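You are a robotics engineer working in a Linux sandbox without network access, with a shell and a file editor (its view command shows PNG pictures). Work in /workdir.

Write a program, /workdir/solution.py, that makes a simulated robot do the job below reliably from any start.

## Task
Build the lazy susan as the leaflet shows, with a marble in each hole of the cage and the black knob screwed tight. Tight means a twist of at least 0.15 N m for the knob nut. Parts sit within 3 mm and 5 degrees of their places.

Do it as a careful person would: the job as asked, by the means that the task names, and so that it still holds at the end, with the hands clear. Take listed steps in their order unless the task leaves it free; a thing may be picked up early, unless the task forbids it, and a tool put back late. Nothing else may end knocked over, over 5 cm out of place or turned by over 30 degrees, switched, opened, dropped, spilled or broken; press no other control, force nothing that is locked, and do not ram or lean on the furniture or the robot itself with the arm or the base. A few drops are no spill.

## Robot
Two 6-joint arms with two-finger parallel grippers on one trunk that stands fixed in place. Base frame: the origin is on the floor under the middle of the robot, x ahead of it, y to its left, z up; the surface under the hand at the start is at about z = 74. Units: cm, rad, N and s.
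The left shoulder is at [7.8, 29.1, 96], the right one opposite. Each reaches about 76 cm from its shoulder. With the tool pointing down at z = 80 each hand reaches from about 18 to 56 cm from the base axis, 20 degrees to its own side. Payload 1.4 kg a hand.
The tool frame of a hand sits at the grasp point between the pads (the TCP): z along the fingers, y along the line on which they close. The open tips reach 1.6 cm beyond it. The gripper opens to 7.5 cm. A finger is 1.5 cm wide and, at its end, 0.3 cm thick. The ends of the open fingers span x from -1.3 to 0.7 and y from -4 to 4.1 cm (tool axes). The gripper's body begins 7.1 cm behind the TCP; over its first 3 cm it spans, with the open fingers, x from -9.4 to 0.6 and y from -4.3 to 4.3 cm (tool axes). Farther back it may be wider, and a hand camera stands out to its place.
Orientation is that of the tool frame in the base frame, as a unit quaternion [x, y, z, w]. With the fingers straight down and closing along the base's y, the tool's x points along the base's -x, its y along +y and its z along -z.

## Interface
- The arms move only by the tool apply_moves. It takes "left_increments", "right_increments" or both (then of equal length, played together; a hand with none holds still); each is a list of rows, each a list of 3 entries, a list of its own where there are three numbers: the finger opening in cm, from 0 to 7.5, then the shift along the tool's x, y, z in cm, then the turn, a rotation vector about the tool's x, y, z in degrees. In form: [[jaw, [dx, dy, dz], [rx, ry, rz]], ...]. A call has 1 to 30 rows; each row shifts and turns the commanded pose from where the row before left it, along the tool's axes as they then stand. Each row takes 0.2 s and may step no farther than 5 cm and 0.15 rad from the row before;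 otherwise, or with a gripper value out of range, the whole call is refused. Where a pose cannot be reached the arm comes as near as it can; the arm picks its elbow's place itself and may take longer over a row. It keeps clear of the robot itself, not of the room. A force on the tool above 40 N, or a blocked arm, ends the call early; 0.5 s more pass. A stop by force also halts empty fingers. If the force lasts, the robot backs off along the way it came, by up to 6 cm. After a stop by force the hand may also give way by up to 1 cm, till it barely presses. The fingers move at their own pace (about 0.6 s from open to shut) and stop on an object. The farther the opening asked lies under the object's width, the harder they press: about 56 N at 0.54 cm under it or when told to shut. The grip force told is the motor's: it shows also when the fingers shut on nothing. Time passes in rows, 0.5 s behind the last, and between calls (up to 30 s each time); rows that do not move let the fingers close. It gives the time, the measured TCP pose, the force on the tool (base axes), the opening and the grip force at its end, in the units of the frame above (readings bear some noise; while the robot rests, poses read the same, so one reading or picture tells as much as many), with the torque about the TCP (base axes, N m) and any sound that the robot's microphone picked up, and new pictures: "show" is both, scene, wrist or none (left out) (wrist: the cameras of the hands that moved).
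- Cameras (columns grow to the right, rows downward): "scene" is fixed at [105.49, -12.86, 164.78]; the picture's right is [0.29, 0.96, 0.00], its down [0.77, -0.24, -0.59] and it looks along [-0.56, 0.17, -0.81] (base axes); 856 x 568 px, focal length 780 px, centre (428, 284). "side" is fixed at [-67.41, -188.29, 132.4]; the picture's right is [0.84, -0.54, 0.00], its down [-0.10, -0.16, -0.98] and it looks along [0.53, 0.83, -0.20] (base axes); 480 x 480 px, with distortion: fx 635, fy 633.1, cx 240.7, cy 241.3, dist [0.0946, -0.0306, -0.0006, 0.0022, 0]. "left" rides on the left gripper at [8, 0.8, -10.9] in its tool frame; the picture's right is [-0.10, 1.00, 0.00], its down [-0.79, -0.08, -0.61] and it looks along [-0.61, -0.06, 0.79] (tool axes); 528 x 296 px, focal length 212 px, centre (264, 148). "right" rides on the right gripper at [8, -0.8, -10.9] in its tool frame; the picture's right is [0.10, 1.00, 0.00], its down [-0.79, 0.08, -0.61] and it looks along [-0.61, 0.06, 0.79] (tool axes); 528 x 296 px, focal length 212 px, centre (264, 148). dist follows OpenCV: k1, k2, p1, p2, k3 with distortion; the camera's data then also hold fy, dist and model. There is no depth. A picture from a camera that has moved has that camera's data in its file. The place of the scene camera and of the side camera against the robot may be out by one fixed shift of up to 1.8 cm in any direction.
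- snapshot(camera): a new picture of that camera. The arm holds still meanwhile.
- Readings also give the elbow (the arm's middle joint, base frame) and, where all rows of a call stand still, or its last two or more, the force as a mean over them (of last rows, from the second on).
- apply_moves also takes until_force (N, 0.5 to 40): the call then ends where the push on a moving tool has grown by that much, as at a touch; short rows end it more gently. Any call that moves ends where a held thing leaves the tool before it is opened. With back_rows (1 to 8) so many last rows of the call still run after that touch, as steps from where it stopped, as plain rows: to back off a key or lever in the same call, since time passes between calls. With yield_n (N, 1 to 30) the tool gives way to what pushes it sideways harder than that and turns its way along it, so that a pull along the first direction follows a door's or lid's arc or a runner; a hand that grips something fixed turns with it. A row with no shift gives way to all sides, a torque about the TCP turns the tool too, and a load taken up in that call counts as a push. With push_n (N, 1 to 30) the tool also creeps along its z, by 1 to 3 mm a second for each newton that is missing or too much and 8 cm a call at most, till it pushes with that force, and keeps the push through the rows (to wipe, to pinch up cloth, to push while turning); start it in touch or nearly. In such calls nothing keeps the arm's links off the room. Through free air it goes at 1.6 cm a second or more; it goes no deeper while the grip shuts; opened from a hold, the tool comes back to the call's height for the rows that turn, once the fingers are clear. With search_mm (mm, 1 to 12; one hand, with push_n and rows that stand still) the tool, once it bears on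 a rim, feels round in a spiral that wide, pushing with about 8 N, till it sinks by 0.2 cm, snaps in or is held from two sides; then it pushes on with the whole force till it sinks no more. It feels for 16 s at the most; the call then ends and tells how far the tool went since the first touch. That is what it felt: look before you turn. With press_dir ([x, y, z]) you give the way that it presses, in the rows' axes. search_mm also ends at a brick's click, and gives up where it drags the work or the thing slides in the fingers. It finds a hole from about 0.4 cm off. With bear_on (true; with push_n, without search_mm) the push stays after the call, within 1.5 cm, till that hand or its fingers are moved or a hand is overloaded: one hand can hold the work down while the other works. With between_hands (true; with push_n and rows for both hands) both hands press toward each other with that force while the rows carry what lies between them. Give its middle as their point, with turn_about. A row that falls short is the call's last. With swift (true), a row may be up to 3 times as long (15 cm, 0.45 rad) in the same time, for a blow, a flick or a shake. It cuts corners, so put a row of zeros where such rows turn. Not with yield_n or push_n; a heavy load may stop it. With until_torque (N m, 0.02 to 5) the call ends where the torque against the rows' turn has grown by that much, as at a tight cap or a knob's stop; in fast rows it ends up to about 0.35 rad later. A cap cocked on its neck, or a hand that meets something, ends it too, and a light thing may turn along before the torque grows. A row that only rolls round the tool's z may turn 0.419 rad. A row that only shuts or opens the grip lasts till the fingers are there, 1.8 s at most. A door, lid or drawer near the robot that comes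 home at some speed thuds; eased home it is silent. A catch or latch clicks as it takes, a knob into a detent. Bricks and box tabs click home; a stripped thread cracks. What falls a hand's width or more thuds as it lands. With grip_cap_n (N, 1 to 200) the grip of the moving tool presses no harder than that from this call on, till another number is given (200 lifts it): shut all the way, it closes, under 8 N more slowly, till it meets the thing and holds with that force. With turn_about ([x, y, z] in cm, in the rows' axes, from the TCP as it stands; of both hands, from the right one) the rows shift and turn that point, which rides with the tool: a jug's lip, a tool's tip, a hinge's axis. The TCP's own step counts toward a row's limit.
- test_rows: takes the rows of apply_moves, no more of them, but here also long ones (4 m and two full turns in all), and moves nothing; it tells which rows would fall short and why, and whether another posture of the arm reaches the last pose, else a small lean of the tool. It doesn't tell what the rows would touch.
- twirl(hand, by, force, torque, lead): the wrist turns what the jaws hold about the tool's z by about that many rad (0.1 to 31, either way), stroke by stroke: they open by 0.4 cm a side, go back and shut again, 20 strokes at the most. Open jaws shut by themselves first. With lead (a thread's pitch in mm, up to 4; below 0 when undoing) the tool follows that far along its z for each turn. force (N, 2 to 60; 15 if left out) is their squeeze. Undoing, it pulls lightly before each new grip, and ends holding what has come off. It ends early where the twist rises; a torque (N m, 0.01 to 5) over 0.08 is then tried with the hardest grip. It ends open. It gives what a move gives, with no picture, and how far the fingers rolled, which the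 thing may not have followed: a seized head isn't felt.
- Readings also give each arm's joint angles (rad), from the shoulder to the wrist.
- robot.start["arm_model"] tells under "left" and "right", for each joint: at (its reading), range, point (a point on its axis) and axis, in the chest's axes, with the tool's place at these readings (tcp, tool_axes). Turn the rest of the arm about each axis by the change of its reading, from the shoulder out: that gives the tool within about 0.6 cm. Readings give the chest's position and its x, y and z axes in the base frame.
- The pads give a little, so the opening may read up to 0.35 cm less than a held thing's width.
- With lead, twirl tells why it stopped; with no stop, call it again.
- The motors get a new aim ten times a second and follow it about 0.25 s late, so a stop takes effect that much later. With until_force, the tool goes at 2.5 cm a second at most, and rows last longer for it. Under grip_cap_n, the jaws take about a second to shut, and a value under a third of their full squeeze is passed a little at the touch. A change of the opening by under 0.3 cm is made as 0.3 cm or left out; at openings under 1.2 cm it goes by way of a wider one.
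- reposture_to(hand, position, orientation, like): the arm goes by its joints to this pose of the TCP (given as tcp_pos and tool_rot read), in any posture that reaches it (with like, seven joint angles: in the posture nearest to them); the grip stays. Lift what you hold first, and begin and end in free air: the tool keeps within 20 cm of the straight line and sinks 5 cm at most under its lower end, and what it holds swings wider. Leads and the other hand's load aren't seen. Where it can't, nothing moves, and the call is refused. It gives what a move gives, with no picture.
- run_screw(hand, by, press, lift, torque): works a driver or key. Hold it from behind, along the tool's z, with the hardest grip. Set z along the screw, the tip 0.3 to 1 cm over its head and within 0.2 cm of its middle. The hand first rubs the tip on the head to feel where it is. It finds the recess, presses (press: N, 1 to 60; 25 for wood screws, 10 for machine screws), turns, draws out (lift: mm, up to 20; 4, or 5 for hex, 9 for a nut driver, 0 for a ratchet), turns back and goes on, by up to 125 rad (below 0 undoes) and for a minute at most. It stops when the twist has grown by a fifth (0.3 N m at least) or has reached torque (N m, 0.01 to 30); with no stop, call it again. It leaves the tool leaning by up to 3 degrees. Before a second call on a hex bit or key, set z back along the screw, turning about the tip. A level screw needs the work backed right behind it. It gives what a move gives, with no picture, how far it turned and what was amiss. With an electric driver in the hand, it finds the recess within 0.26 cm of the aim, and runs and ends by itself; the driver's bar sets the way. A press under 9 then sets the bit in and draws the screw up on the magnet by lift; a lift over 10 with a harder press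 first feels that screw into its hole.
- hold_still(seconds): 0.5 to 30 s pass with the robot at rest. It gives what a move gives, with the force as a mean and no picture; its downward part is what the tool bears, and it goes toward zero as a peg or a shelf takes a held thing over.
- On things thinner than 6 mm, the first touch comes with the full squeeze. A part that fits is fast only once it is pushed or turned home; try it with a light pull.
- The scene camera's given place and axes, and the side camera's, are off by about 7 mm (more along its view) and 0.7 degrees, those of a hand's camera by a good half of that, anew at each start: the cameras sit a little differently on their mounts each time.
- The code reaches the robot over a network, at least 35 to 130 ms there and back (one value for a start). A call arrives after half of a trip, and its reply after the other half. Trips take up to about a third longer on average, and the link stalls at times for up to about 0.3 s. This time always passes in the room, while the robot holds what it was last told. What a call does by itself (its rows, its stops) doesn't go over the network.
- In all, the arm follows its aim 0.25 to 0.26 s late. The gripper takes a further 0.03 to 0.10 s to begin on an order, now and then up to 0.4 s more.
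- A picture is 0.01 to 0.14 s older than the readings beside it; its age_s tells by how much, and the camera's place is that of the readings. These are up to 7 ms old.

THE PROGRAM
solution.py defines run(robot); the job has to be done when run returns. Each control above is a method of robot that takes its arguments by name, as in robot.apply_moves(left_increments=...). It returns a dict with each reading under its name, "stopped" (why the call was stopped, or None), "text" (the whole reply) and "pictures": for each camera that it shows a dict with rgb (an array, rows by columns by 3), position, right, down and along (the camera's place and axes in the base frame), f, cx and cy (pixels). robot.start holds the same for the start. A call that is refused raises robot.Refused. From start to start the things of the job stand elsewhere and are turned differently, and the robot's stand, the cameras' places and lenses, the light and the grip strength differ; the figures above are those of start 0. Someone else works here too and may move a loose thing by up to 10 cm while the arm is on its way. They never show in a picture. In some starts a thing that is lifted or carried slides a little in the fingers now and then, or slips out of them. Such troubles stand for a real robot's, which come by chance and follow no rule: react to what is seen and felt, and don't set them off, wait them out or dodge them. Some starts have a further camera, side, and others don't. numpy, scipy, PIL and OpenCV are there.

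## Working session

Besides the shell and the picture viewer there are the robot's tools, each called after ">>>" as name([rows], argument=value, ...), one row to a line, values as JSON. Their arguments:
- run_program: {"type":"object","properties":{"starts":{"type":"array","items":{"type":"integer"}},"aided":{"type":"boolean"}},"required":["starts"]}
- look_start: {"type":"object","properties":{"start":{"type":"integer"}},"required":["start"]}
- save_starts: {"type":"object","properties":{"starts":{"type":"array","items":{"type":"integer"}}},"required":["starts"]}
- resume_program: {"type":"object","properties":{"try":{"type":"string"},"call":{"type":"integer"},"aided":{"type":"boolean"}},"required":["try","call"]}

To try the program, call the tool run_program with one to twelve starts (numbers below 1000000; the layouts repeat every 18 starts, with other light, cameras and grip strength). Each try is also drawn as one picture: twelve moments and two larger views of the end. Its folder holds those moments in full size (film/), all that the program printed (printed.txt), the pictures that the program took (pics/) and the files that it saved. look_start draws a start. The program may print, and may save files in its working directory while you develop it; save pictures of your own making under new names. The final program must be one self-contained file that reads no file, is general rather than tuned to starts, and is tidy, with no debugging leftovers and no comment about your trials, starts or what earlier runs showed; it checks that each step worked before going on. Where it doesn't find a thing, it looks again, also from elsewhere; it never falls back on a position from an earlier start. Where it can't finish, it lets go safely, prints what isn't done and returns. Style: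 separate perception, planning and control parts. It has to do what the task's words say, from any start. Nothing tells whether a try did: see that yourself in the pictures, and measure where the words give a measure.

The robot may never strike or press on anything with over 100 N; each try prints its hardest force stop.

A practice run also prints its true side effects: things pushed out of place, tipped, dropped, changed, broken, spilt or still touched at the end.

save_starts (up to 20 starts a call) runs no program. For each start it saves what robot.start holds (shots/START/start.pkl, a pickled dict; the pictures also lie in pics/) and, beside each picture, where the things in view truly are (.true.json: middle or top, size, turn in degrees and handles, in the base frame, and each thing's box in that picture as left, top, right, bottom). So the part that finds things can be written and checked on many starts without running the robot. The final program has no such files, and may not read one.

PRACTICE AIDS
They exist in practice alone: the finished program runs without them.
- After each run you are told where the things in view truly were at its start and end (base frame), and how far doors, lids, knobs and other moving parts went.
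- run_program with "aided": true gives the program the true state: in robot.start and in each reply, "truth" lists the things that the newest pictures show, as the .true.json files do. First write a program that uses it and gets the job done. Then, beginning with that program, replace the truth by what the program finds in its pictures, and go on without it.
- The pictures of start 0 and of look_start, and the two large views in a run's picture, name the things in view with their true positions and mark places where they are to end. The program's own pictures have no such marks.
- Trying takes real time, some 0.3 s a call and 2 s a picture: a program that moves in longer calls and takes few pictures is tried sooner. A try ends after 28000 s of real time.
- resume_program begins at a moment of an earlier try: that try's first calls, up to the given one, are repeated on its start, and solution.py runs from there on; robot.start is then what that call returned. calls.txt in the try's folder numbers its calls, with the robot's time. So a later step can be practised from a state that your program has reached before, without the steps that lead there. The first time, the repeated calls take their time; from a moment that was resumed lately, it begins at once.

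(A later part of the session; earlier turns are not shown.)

View /workdir/v/a.png

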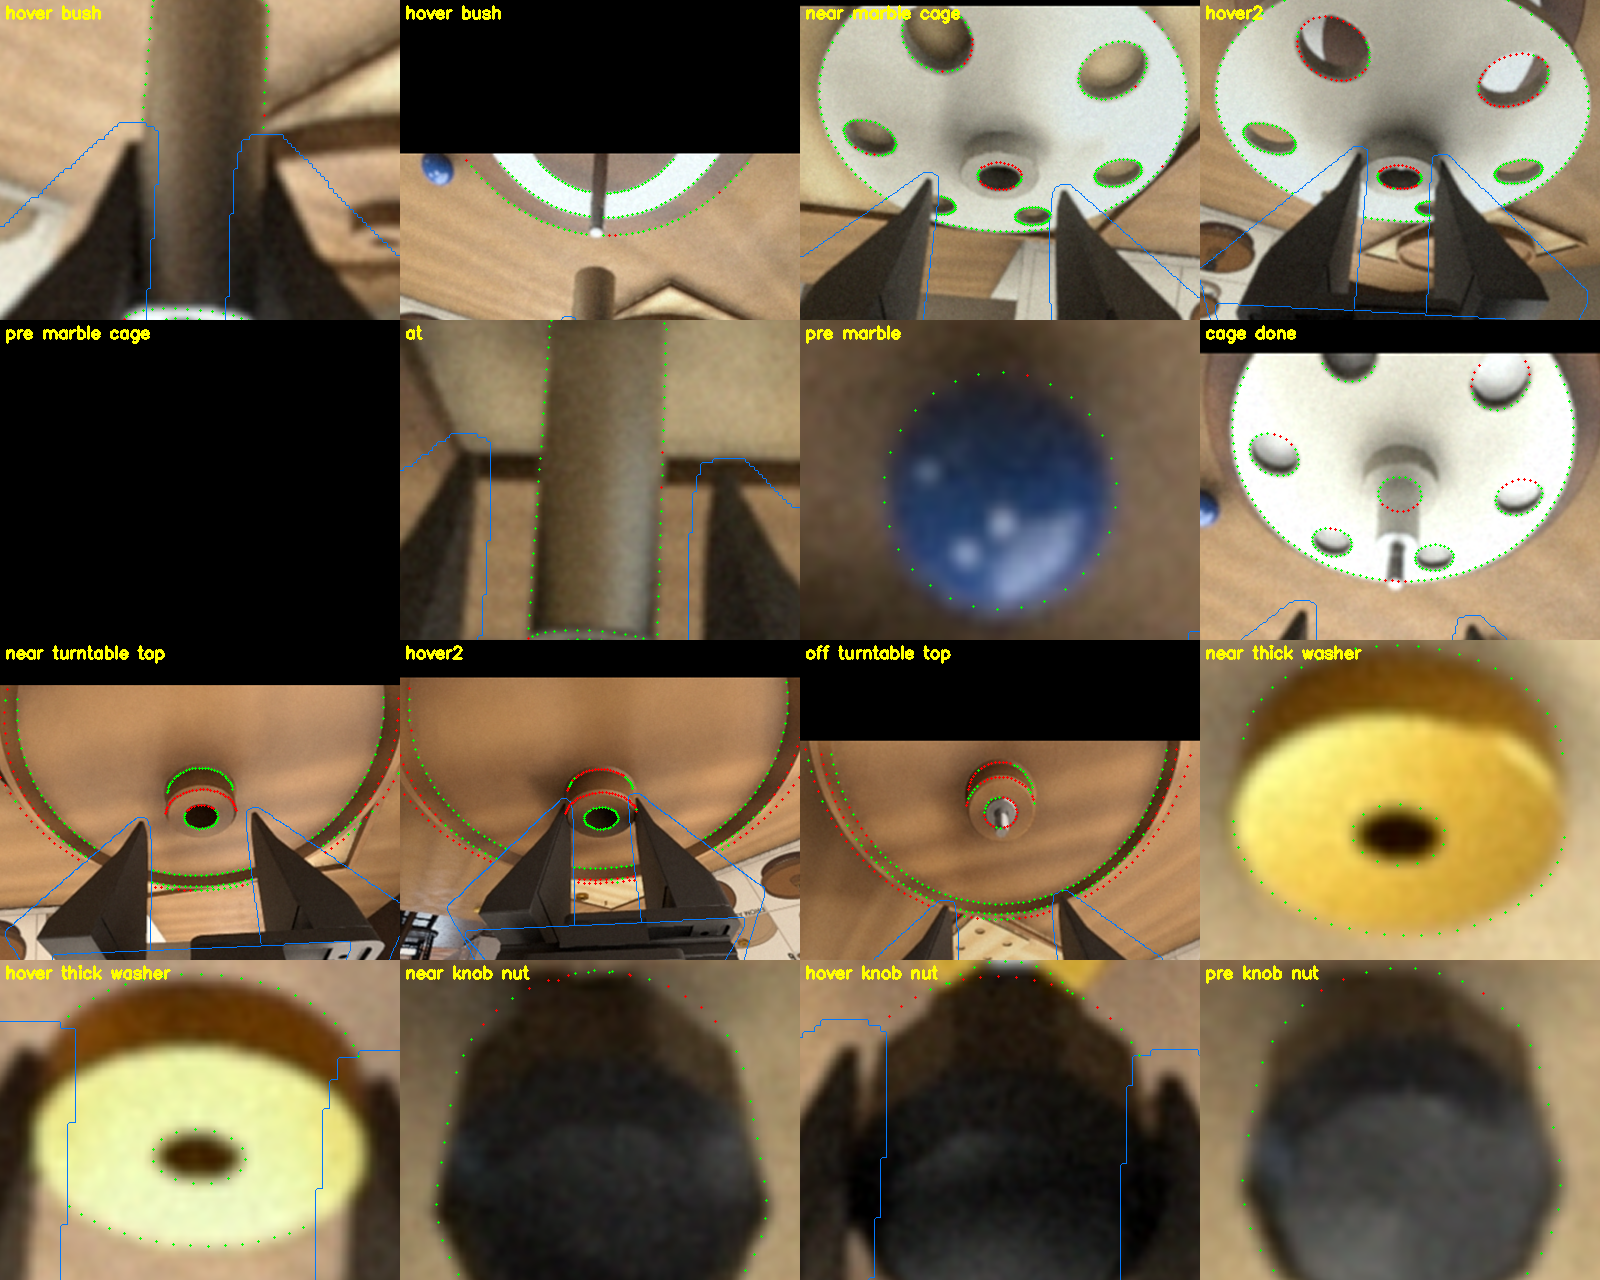

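```bash
cd /workdir && ls && ls src runs && wc -l src/*.py && cat src/a_geometry.py src/b_parts.py
```

```text
ba.pkl
ba.py
ba2.pkl
ba2.py
ba3.py
cal0.py
cal0_data.py
e1.py
e2.py
e3.py
e4.py
e5.py
e6.py
e7.py
e8.py
e9.py
fb.py
jt.py
kin.py
ld.py
mont.py
pics
pv.py
runs
shots
show.sh
solution.py
src
start0
t1.py
t_lib.py
v
vis.py
x2.py
xlib.py
runs:
002_start0
003_start0
003_start10
003_start6
004_start0
005_start0
006_start0
007_start0
008_start0
009_start0
010_start0
011_start0
012_start0
013_start0
014_start0
015_start0
016_start0

src:
a_geometry.py
b_parts.py
c_arm.py
d_perception.py
   99 src/a_geometry.py
  143 src/b_parts.py
   99 src/c_arm.py
  168 src/d_perception.py
  509 total
"""Builds the lazy susan: base, bush, cage, six marbles, top, washer, knob nut.

Lengths are in cm and angles in rad. A pose is a 4 x 4 matrix in the base frame.
The sections are: geometry, part models, arm model, perception, planning, control, the job.
"""
from collections import namedtuple

import cv2
import numpy as np
from scipy.spatial.transform import Rotation

# ---------------------------------------------------------------- geometry

DEG = np.pi / 180
UP = np.array([0.0, 0.0, 1.0])


def unit(v):
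    return v / np.maximum(np.linalg.norm(v, axis=-1, keepdims=True), 1e-9)


def rotation(vector):
    return cv2.Rodrigues(np.asarray(vector, float))[0]


def rotation_vector(matrix):
    return Rotation.from_matrix(matrix).as_rotvec()


def make_pose(place=(0, 0, 0), axes=None):
    pose = np.eye(4)
    pose[:3, 3] = place
    if axes is not None:
        pose[:3, :3] = axes
    return pose


def upright(place, yaw=0.0):
    return make_pose(place, rotation(yaw * UP))


def inverse(pose):
    return make_pose(-pose[:3, :3].T @ pose[:3, 3], pose[:3, :3].T)


def apply(pose, points):
    return np.asarray(points, float) @ pose[:3, :3].T + pose[:3, 3]


def moved(pose, shift, turn=(0, 0, 0)):
    """The pose shifted, and turned about its own origin, along the base's axes."""
    return make_pose(pose[:3, 3] + shift, rotation(turn) @ pose[:3, :3])


def raised(pose, height):
    return moved(pose, height * UP)


def difference(a, b):
    """The shift and turn that take pose b to pose a."""
    return np.r_[a[:3, 3] - b[:3, 3], rotation_vector(a[:3, :3] @ b[:3, :3].T)]


def lever(offset):
    """Maps a small shift and turn about a point to the same motion about a point `offset` away."""
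    matrix = np.eye(6)
    matrix[:3, 3:] = np.cross(np.eye(3), offset).T
    return matrix


def spread(across, up, lean, spin):
    """Covariance of a pose from its standard deviations."""
    return np.diag(np.square([across, across, up, lean, lean, spin]))


def lean_of(pose):
    """The angle between a pose's z axis and the vertical."""
    return np.arccos(np.clip(pose[2, 2], -1, 1))


def levelled(pose):
    """The pose turned the shortest way so that its z axis is vertical."""
    return moved(pose, 0, unit(np.cross(pose[:3, 2], UP)) * lean_of(pose))


def tool_axes(yaw, tilt):
    """Fingers down and closing level; they point `tilt` forward along the heading `yaw`."""
    return rotation(yaw * UP) @ rotation([0, -tilt, 0]) @ np.diag([-1.0, 1.0, -1.0])


def heading(vector):
    return np.arctan2(vector[1], vector[0])


def apart(a, b):
    """Level distance between two points."""
    return np.hypot(a[0] - b[0], a[1] - b[1])


# ---------------------------------------------------------------- part models

TABLE_Z = 74.0

# How the colour changes across an edge, outward from the part's axis (weights of log R, G, B).
ANY = (0.0, 0.0, 0.0)
BRIGHTER, DARKER = (0.4, 0.4, 0.2), (-0.4, -0.4, -0.2)
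BLUER, REDDER = (-0.8, 0.0, 0.8), (0.8, 0.0, -0.8)
WHITER, WOODIER = (-0.5, 0.1, 0.8), (0.5, -0.1, -0.8)

Solid = namedtuple("Solid", "inner outer low high")
# A ring's `near` tone holds on the half toward the eye; None stands for an edge too faint to use.
Ring = namedtuple("Ring", "radius z near far at", defaults=[(0, 0)])
Wall = namedtuple("Wall", "radius low high tone")
Ball = namedtuple("Ball", "radius z tone at", defaults=[(0, 0)])
Outline = namedtuple("Outline", "points tangents outward tones groups")


def subset(outline, keep):
    return Outline(*(field[keep] for field in outline))


def hidden(points, eye, solids):
    """Which points the solids, all about the z axis, hide from the eye."""
    covered, ray = np.zeros(len(points), bool), eye - points
    climb = np.where(abs(ray[:, 2]) < 1e-6, 1e-6, ray[:, 2])
    nearest = -(points * ray)[:, :2].sum(1) / np.maximum((ray[:, :2] ** 2).sum(1), 1e-9)
    for solid in solids:
        ends = np.array([solid.low + 0.03 - points[:, 2], solid.high - 0.03 - points[:, 2]]) / climb
        enter, leave = np.maximum(ends.min(0), 0), np.minimum(ends.max(0), 1)
        along = np.array([enter, leave, np.clip(nearest, enter, np.maximum(enter, leave))])
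        radii = np.linalg.norm(points[:, :2] + along[..., None] * ray[:, :2], axis=-1)
        covered |= (leave > enter) & (radii[2] < solid.outer - 0.03) & (radii.max(0) > solid.inner + 0.03)
    return covered


def circle(first, second, radius, spacing):
    """Unit vectors outward from and along a circle, about `spacing` apart."""
    count = int(np.clip(2 * np.pi * radius / spacing, 10, 120))
    angles = (np.arange(count)[:, None] + 0.5) * 2 * np.pi / count
    return np.cos(angles) * first + np.sin(angles) * second, np.cos(angles) * second - np.sin(angles) * first


def trace(feature, eye, spacing):
    """Points, tangents, outward directions and tones of one feature as seen from the eye."""
    if isinstance(feature, Wall):
        toward, distance = unit(eye * [1, 1, 0]), max(np.hypot(*eye[:2]), 1.01 * feature.radius)
        ahead = feature.radius / distance
        length = (feature.high - feature.low) * distance / np.linalg.norm(eye)
        count = int(np.clip(length / spacing, 2, 30))
        sides = np.repeat([[-1.0], [1.0]], count, 0)
        outward = ahead * toward + sides * np.sqrt(1 - ahead ** 2) * np.cross(UP, toward)
        heights = np.tile(np.linspace(feature.low, feature.high, count + 2)[1:-1], 2)
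        points = feature.radius * outward + heights[:, None] * UP
        return points, np.tile(UP, (2 * count, 1)), outward, np.tile(feature.tone, (2 * count, 1))
    centre = np.r_[feature.at, feature.z]
    toward = unit(eye - centre)
    side = unit(np.cross(UP, toward + 1e-6))
    if isinstance(feature, Ball):
        outward, tangents = circle(side, np.cross(toward, side), feature.radius, spacing)
        ahead = feature.radius / np.linalg.norm(eye - centre)
        points = centre + feature.radius * (ahead * toward + np.sqrt(1 - ahead ** 2) * outward)
        return points, tangents, outward, np.tile(feature.tone, (len(points), 1))
    outward, tangents = circle(side, np.cross(UP, side), feature.radius, spacing)
    points = centre + feature.radius * outward
    near = (outward * (eye - points)).sum(1) > 0
    keep = np.where(near, feature.near is not None, feature.far is not None)
    tones = np.where(near[:, None], feature.near or ANY, feature.far or ANY)
    return points[keep], tangents[keep], outward[keep], tones[keep]


class Shape:
    """A body of revolution about its z axis, with the origin under its foot."""

    def __init__(self, name, solids, features):
        self.name, self.solids, self.features = name, solids, features
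        self.radius = max(solid.outer for solid in solids)
        self.height = max(solid.high for solid in solids)

    def outline(self, eye, spacing):
        """The edges that can be seen from the eye, in the shape's own frame."""
        traces = [trace(feature, eye, spacing) for feature in self.features]
        groups = np.repeat(np.arange(len(traces)), [len(t[0]) for t in traces])
        outline = Outline(*(np.concatenate(field) for field in zip(*traces)), groups)
        return subset(outline, ~hidden(outline.points, eye, self.solids))

    def lifted(self, rise, at=(0, 0)):
        """The same shape standing `rise` higher; off the axis it hides nothing."""
        def lift(item):
            heights = {key: getattr(item, key) + rise for key in ("z", "low", "high") if key in item._fields}
            return item._replace(**heights, **({"at": tuple(at)} if any(at) else {}))
        solids = [Solid(0, 0, 0, 0)] if any(at) else [lift(solid) for solid in self.solids]
        return Shape(self.name, solids, [lift(feature) for feature in self.features])

    def carrying(self, other):
        return Shape(self.name, self.solids + other.solids, self.features + other.features)


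HOLES = [6.2 * np.array([np.cos(k * np.pi / 3), np.sin(k * np.pi / 3)]) for k in range(6)]

BASE = Shape("base", [Solid(0, 9.5, 0, 2.0), Solid(0, 0.4, 2.0, 9.6)],
             [Ring(5.0, 2.0, WHITER, WHITER), Ring(7.4, 2.0, WOODIER, WOODIER), Ring(9.5, 2.0, None, ANY),
              Ring(9.5, 0, BRIGHTER, None)])
BUSH = Shape("bush", [Solid(0.45, 1.0, 0, 5.5)],
             [Ring(0.45, 5.5, BRIGHTER, BRIGHTER), Ring(1.0, 5.5, WOODIER, WOODIER), Wall(1.0, 0, 5.5, ANY),
              Ring(1.0, 0, ANY, None)])
CAGE = Shape("cage", [Solid(1.05, 8.1, 0, 0.8), Solid(1.05, 1.9, 0.8, 2.0)],
             [Ring(8.1, 0.8, DARKER, WOODIER), Ring(1.05, 2.0, BRIGHTER, BRIGHTER)]
             + [Ring(1.16, 0.8, BRIGHTER, BRIGHTER, tuple(hole)) for hole in HOLES])
MARBLE = Shape("marble", [Solid(0, 0.7, 0.4, 1.8)], [Ball(1.1, 1.1, REDDER)])
TOP = Shape("top", [Solid(1.05, 11.3, 0, 1.2), Solid(10.5, 11.3, 1.2, 2.5), Solid(1.05, 2.2, 1.2, 3.2)],
            [Ring(1.05, 3.2, BRIGHTER, BRIGHTER), Ring(11.3, 2.5, DARKER, ANY), Ring(10.5, 2.5, None, BRIGHTER),
             Ring(10.5, 1.2, None, DARKER), Ring(2.2, 3.2, DARKER, None), Ring(2.2, 1.2, BRIGHTER, None)])
WASHER = Shape("washer", [Solid(0.45, 1.6, 0, 0.9)],
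               [Ring(0.45, 0.9, BRIGHTER, BRIGHTER), Ring(1.6, 0.9, None, ANY), Ring(1.6, 0, BLUER, None)])
KNOB = Shape("knob", [Solid(0, 1.0, 0, 1.9), Solid(0, 1.75, 1.9, 4.1)],
             [Ring(1.75, 4.1, None, BRIGHTER), Wall(1.75, 1.9, 4.1, BRIGHTER), Ring(1.75, 1.9, BRIGHTER, None),
              Wall(1.0, 0, 1.9, BRIGHTER), Ring(1.0, 0, BRIGHTER, None)])

# A finger's corners in the tool frame, with y counted outward from its pad.
FINGER = np.array([[-4.61, 0, -4.43], [-1.18, 0, 0.7], [-0.27, 0, 1.52], [0.46, 0, 1.58], [0.65, 0.24, 1.44],
                   [0.66, 0.5, -0.04], [0.69, 0.72, -1.35], [0.71, 1.83, -4.03], [0.7, 3.6, -6.0],
                   [-4.6, 3.6, -7.0], [-4.6, 0, -7.0], [0.7, 0, -7.0]])


class Fingers:
    """The outline of a hand's own two fingers in its camera, in the tool frame."""

    # Two corners, the direction away from the finger, and how many points lie between.
    EDGES = [(0, 1, (-1, 0, 0.6), 14), (1, 2, (-1, 0, 0.8), 3), (3, 4, (0, 0, 1), 3), (4, 5, (0, 1, 0), 8),
             (5, 6, (0, 1, 0), 8), (6, 7, (0, 1, 0), 10)]

    def __init__(self, opening):
        self.corners = [(FINGER + [0, opening / 2, 0]) * [1, side, 1] for side in (-1, 1)]

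    def outline(self, eye, spacing):
        rows = [(corners[a] + (k + 0.5) / count * (corners[b] - corners[a]), unit(corners[b] - corners[a]),
                 np.multiply(away, [1, side, 1]), BRIGHTER, 0)
                for side, corners in zip((-1, 1), self.corners)
                for a, b, away, count in self.EDGES for k in range(count)]
        return Outline(*(np.array(field) for field in zip(*rows)))
```

```bash
cd /workdir && cat src/c_arm.py src/d_perception.py
```

```text
# ---------------------------------------------------------------- arm model

JOINTS = [0, 1, 3, 4, 5, 6]


class ArmModel:
    """One arm's kinematics as its motors tell them, and the learnt errors of those readings."""

    # Joint offsets, give under the arm's weight, camera shift and turn, the foot's shift and turn.
    ERROR_SIGMA = np.r_[np.array([0.5, 1, 1, 3, 3, 3]) * DEG, np.array([0.15, 0.2, 0.5, 1]) * DEG,
                        [0.1] * 3, [0.3 * DEG] * 3, 0.2, 0.2, 0.4, 0.4 * DEG, 0.7 * DEG, 0.2 * DEG]
    LINK_MASSES = np.array([1.4, 1.0, 0.5, 0.9])

    def __init__(self, start, side):
        model = start["arm_model"][side]
        chest = make_pose(start["chest position"], np.array(start["chest axes"]).T)
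        self.home = np.array(model["at"])[JOINTS]
        self.limits = np.array(model["range"])[JOINTS]
        self.points = apply(chest, np.array(model["point"])[JOINTS])
        self.axes = unit(np.array(model["axis"])[JOINTS] @ chest[:3, :3].T)
        axes = Rotation.from_matrix(np.array(model["tool_axes"]).T).as_matrix()
        self.tool = chest @ make_pose(model["tcp"], axes)
        self.foot = self.points[0]
        self.errors = np.zeros(len(self.ERROR_SIGMA))
        self.covariance = np.diag(self.ERROR_SIGMA ** 2)
        self.given_mount = np.eye(4)
        self.mount = np.eye(4)

    def chain(self, joints):
        """The tool's pose, and each joint's axis and a point on it."""
        turn, shift, axes, points = np.eye(3), np.zeros(3), [], []
        for axis, point, angle in zip(self.axes, self.points, joints - self.home):
            axes.append(turn @ axis)
            points.append(turn @ point + shift)
            turn = turn @ rotation(axis * angle)
            shift = points[-1] - turn @ point
        return make_pose(shift, turn) @ self.tool, np.array(axes), np.array(points)

    @staticmethod
    def jacobian(place, axes, points):
        return np.r_[np.cross(axes, place - points).T, axes.T]

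    def solve(self, pose, guess=None):
        """Joint angles for a pose as read, or None where it is out of reach."""
        if guess is None:
            guess = self.home.copy()
            guess[1:] = 0.4, 1.5, 1.0, 1.57, 0
            swing = heading(pose[:3, 3] - self.foot) - heading(self.points[3] - self.foot)
            guess[0] += swing * self.axes[0, 2]
        joints, weight = guess.copy(), np.array([1, 1, 1, 20, 20, 20])
        for _ in range(30):
            tool, axes, points = self.chain(joints)
            miss = weight * difference(pose, tool)
            if np.linalg.norm(miss) < 2e-3:
                return joints
            slope = weight[:, None] * self.jacobian(tool[:3, 3], axes, points)
            step = np.linalg.solve(slope.T @ slope + 0.05 * np.eye(6), slope.T @ miss)
            joints = np.clip(joints + step / max(1, 2 * abs(step).max()), *self.limits.T)
        return None

    def weight_moments(self, joints):
        """Roughly the moments (N m) that the arm's weight puts on its joints."""
        tool, axes, points = self.chain(joints)
        centres = [points[1:3].mean(0), points[2:4].mean(0), points[4], points[5] + 4 * tool[:3, 2]]
        moments = np.zeros(6)
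        for joint, first in zip((1, 2, 3, 4), (0, 1, 2, 3)):
            arm = self.LINK_MASSES[first:] @ (centres[first:] - points[joint])
            moments[joint] = axes[joint] @ np.cross(arm, -0.098 * UP)
        return moments

    def correct(self, joints, tool):
        """The camera's true pose for a tool pose as read, and its derivatives by the errors."""
        e, moments = self.errors, self.weight_moments(joints)
        bent, axes, points = self.chain(joints + e[:6] + np.r_[0, e[6:10], 0] * moments)
        foot = moved(make_pose(self.foot), e[16:19], e[19:22]) @ make_pose(-self.foot)
        flange = foot @ bent @ inverse(self.chain(joints)[0]) @ tool
        camera = flange @ moved(self.mount, e[10:13], e[13:16])
        by_joint = self.jacobian(camera[:3, 3], axes, points)
        slope = np.c_[by_joint, (by_joint * moments)[:, 1:5], np.kron(np.eye(2), flange[:3, :3]),
                      lever(camera[:3, 3] - self.foot)]
        return camera, slope

    def true_tool(self, joints, tool):
        return self.correct(joints, tool)[0] @ inverse(self.mount)

    def as_read(self, pose, guess=None):
        """The reading and the joint angles at which the fingers truly have this pose."""
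        tool, joints = pose, guess
        if joints is None:
            joints = self.solve(moved(pose, 6 * unit(self.foot - pose[:3, 3])))
        for _ in range(3):
            if joints is None:
                break
            read = self.chain(joints)[0]
            tool = read @ inverse(self.true_tool(joints, read)) @ pose
            joints = self.solve(tool, joints)
        return tool, joints


# ---------------------------------------------------------------- perception

GAMMA = 2.2
# A fitted pose; `support` is the share of the edges in view that the picture bears out.
Fit = namedtuple("Fit", "pose covariance information support count")


class View:
    """A picture, the pose of its camera, and the fingers that hide part of it."""

    def __init__(self, picture, camera, tool=None, opening=0.0):
        self.light = cv2.GaussianBlur((picture["rgb"].astype("f4") / 255) ** GAMMA, (0, 0), 0.6)
        self.camera, self.eye, self.tool, self.opening = camera, camera[:3, 3], tool, opening
        self.focal, self.centre = picture["f"], np.array([picture["cx"], picture["cy"]]) - 0.5
        self.size = np.array(self.light.shape[1::-1])
        self.gradients = {}
        self.cover = np.zeros(self.light.shape[:2], np.uint8)
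        if tool is not None:
            rack = [[x, y, -7.0] for x in (-9.4, 0.6) for y in (-4.6, 4.6)]
            for corners, label in zip([*Fingers(opening).corners, rack], (1, 1, 2)):
                hull = cv2.convexHull(np.int32(np.round(self.project(apply(tool, corners)))))
                cv2.fillPoly(self.cover, [hull], label)
            self.cover = cv2.dilate(self.cover, np.ones((7, 7), np.uint8))

    def project(self, points):
        local = (points - self.eye) @ self.camera[:3, :3]
        return self.focal * local[..., :2] / np.maximum(local[..., 2:], 0.5) + self.centre

    def pixel_size(self, point):
        return max((point - self.eye) @ self.camera[:3, 2], 5.0) / self.focal

    def cells(self, pixels):
        column, row = np.moveaxis(np.clip(np.round(pixels), 0, self.size - 1).astype(int), -1, 0)
        return row, column

    def inside(self, pixels, margin=3):
        return ((pixels >= margin) & (pixels < self.size - margin)).all(-1)

    def edges(self, shape, pose, spacing=2.5, blockers=(), covered=False):
        """A shape's outline in the base frame, with its pixels and their normals."""
        size = self.pixel_size(pose[:3, 3])
        local = shape.outline(apply(inverse(pose), self.eye), spacing * size)
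        turn = pose[:3, :3].T
        outline = Outline(apply(pose, local.points), local.tangents @ turn, local.outward @ turn, *local[3:])
        pixels = self.project(outline.points)
        keep = np.ones(len(pixels), bool) if covered else self.shows(outline, pixels)
        for other, other_pose in blockers:
            back = inverse(other_pose)
            grown = [Solid(0, s.outer + 2 * size, s.low - size, s.high + size) for s in other.solids]
            keep &= ~hidden(apply(back, outline.points), apply(back, self.eye), grown)
        outline, pixels = subset(outline, keep), pixels[keep]
        normals = unit(self.project(outline.points + 0.01 * outline.tangents) - pixels)[:, ::-1] * [1, -1]
        away = self.project(outline.points + 0.01 * outline.outward) - pixels
        return outline, pixels, normals * np.where((away * normals).sum(1) < 0, -1, 1)[:, None]

    def shows(self, outline, pixels):
        """Which edge points are in the picture; one between the fingers has them as its dark ground."""
        cover = self.cover[self.cells(pixels)]
        free = cover == 0
        if self.tool is not None:
            between = abs(apply(inverse(self.tool), outline.points)[:, 1]) < self.opening / 2 + 0.15
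            free |= (cover == 1) & between & (outline.tones.sum(1) < -0.1)
        return free & self.inside(pixels)

    def gradient(self, blur):
        """Steps of log colour along the columns and the rows, nought where the hand covers the picture."""
        if blur not in self.gradients:
            smooth = cv2.GaussianBlur(np.log(self.light + 0.01), (0, 0), blur) * (blur + 0.7)
            steps = np.stack([cv2.Sobel(smooth, -1, 1, 0), cv2.Sobel(smooth, -1, 0, 1)], 2) / 4
            self.gradients[blur] = steps * (self.cover == 0)[..., None, None]
        return self.gradients[blur]

    def find_edges(self, pixels, normals, tones, reach):
        """For each pixel, the offset along its normal of the likeliest edge, and that edge's contrast."""
        offsets = np.arange(-reach - 1, reach + 1.01, 0.5)
        line = pixels[:, None] + offsets[:, None] * normals[:, None]
        beside = normals[:, None, ::-1] * [1, -1]
        profile = sum(cv2.remap(self.light, (line + k * beside).astype("f4"), None, cv2.INTER_CUBIC,
                                borderMode=cv2.BORDER_REPLICATE) for k in (-1, 0, 1)) / 3
        steps = (profile[:, 2:] - profile[:, :-2]) / (abs(profile.mean(1, keepdims=True)) + 0.01)
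        response = np.where(tones.any(1)[:, None], (steps * tones[:, None]).sum(-1),
                            0.55 * np.linalg.norm(steps, axis=-1))
        before, middle, after = response[:, :-2], response[:, 1:-1], response[:, 2:]
        offsets = offsets[2:-2]
        liking = np.sqrt(np.maximum(middle, 0)) * np.exp(-0.5 * (offsets / reach) ** 2)
        liking *= (middle >= before) & (middle > after)
        best = np.arange(len(pixels)), liking.argmax(1)
        bend = np.minimum(before[best] - 2 * middle[best] + after[best], -1e-6)
        between = np.clip(0.25 * (before[best] - after[best]) / bend, -0.5, 0.5)
        return offsets[best[1]] + between, np.where(liking[best] > 0, middle[best], 0)


def match(view, shape, pose, shifts, blur, blockers=()):
    """How well the picture shows the shape at each of these small shifts of a pose (-1 to 1)."""
    outline, _, normals = view.edges(shape, pose, 2 * blur + 1, blockers, covered=True)
    if len(normals) < 6:
        return np.zeros(len(shifts))
    pixels = view.project(outline.points + shifts[:, None])
    cells = view.cells(pixels)
    steps, shown = view.gradient(blur)[cells], view.inside(pixels) & (view.cover[cells] == 0)
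    signed = outline.tones.any(1)
    steps = np.einsum("knac,nc->kna", steps, np.where(signed[:, None], outline.tones, BRIGHTER))
    across, along = (steps * normals).sum(-1), (steps * normals[:, ::-1] * [1, -1]).sum(-1)
    strength = np.where(signed, across, abs(across)) - abs(along)
    weights = shown / np.sqrt(np.bincount(outline.groups))[outline.groups]
    whole = np.sqrt(np.bincount(outline.groups)).sum()
    return (weights * strength / (abs(strength) + 0.12)).sum(1) / np.maximum(weights.sum(1), 0.55 * whole)


def grid(*spans):
    """All sums of steps along the given (direction, reach, step) spans."""
    shifts = np.zeros((1, 3))
    for direction, reach, step in spans:
        count = np.round(reach / step)
        line = np.arange(-count, count + 1)[:, None] * step * np.asarray(direction)
        shifts = (shifts[:, None] + line).reshape(-1, 3)
    return shifts


def refine(view, shape, pose, prior, covariance, blockers=(), reaches=(3, 2, 1.5, 1.5)):
    """Pulls a pose onto the picture's edges, weighed against a prior pose with this covariance."""
    known, information, support, count = np.linalg.inv(covariance), np.zeros((6, 6)), 0.0, 0
    for reach in reaches:
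        outline, pixels, normals = view.edges(shape, pose, blockers=blockers)
        count = len(pixels)
        if count < 6:
            return Fit(pose, covariance, np.zeros((6, 6)), 0.0, count)
        misses, contrasts = view.find_edges(pixels, normals, outline.tones, reach)
        local = (outline.points - view.eye) @ view.camera[:3, :3]
        by_point = np.c_[normals, -(normals * local[:, :2]).sum(1) / local[:, 2]] @ view.camera[:3, :3].T
        by_point *= view.focal / local[:, 2:]
        # Each feature's edge may also lie a little inward or outward as a whole.
        members = np.eye(outline.groups.max() + 1)[outline.groups]
        slope = np.c_[by_point, np.cross(outline.points - pose[:3, 3], by_point), members]
        held = np.eye(slope.shape[1]) / 0.15 ** 2
        held[:6, :6] = known
        pull = np.r_[known @ difference(prior, pose), np.zeros(members.shape[1])]
        trust, left = contrasts ** 2 / (contrasts ** 2 + 0.08 ** 2) / 0.4 ** 2, misses
        for width in (reach, 0.5 * reach, 0.3 * reach):
            weighted = slope.T * trust / (1 + (left / width) ** 2)
            normal = weighted @ slope + held
            step = np.linalg.solve(normal, weighted @ misses + pull)
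            left = misses - slope @ step
        pose = moved(pose, step[:3], step[3:6])
        information = np.linalg.inv(np.linalg.inv(normal)[:6, :6]) - known
        shares = 1 / np.sqrt(members.sum(0))[outline.groups]
        support = np.average((abs(left) < 0.8) * np.minimum(contrasts / 0.08, 1), weights=shares)
    return Fit(pose, np.linalg.inv(information + known), information, support, count)


def locate(view, shape, prior, covariance, blockers=()):
    """Looks for a shape wherever the prior's covariance lets it be, and fits it there."""
    middle = apply(prior, [0, 0, shape.height / 2])
    size, sight = view.pixel_size(middle), unit(middle - view.eye)
    variances, directions = np.linalg.eigh(covariance[:3, :3])
    spans, blur = [], 1.0 if shape.radius < 15 * size or variances[2] < (6 * size) ** 2 else 2.0
    for sigma, direction in zip(np.sqrt(variances), directions.T):
        in_picture = np.linalg.norm(np.cross(direction, sight)) + shape.radius / (size * view.focal)
        spans.append((direction, 2.5 * sigma, 1.5 * blur * size / min(in_picture, 1.0)))
    shifts = grid(*spans)
    distances = np.einsum("ka,ab,kb->k", shifts, np.linalg.inv(covariance[:3, :3]), shifts)
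    shifts, distances = shifts[distances < 9], distances[distances < 9]
    scores = np.concatenate([match(view, shape, prior, chunk, blur, blockers)
                             for chunk in np.array_split(shifts, len(shifts) // 2000 + 1)]) - 0.005 * distances
    start = moved(prior, shifts[scores.argmax()])
    return refine(view, shape, start, prior, covariance, blockers, (2 + 1.5 * blur, 3, 2, 1.5, 1.5))
```

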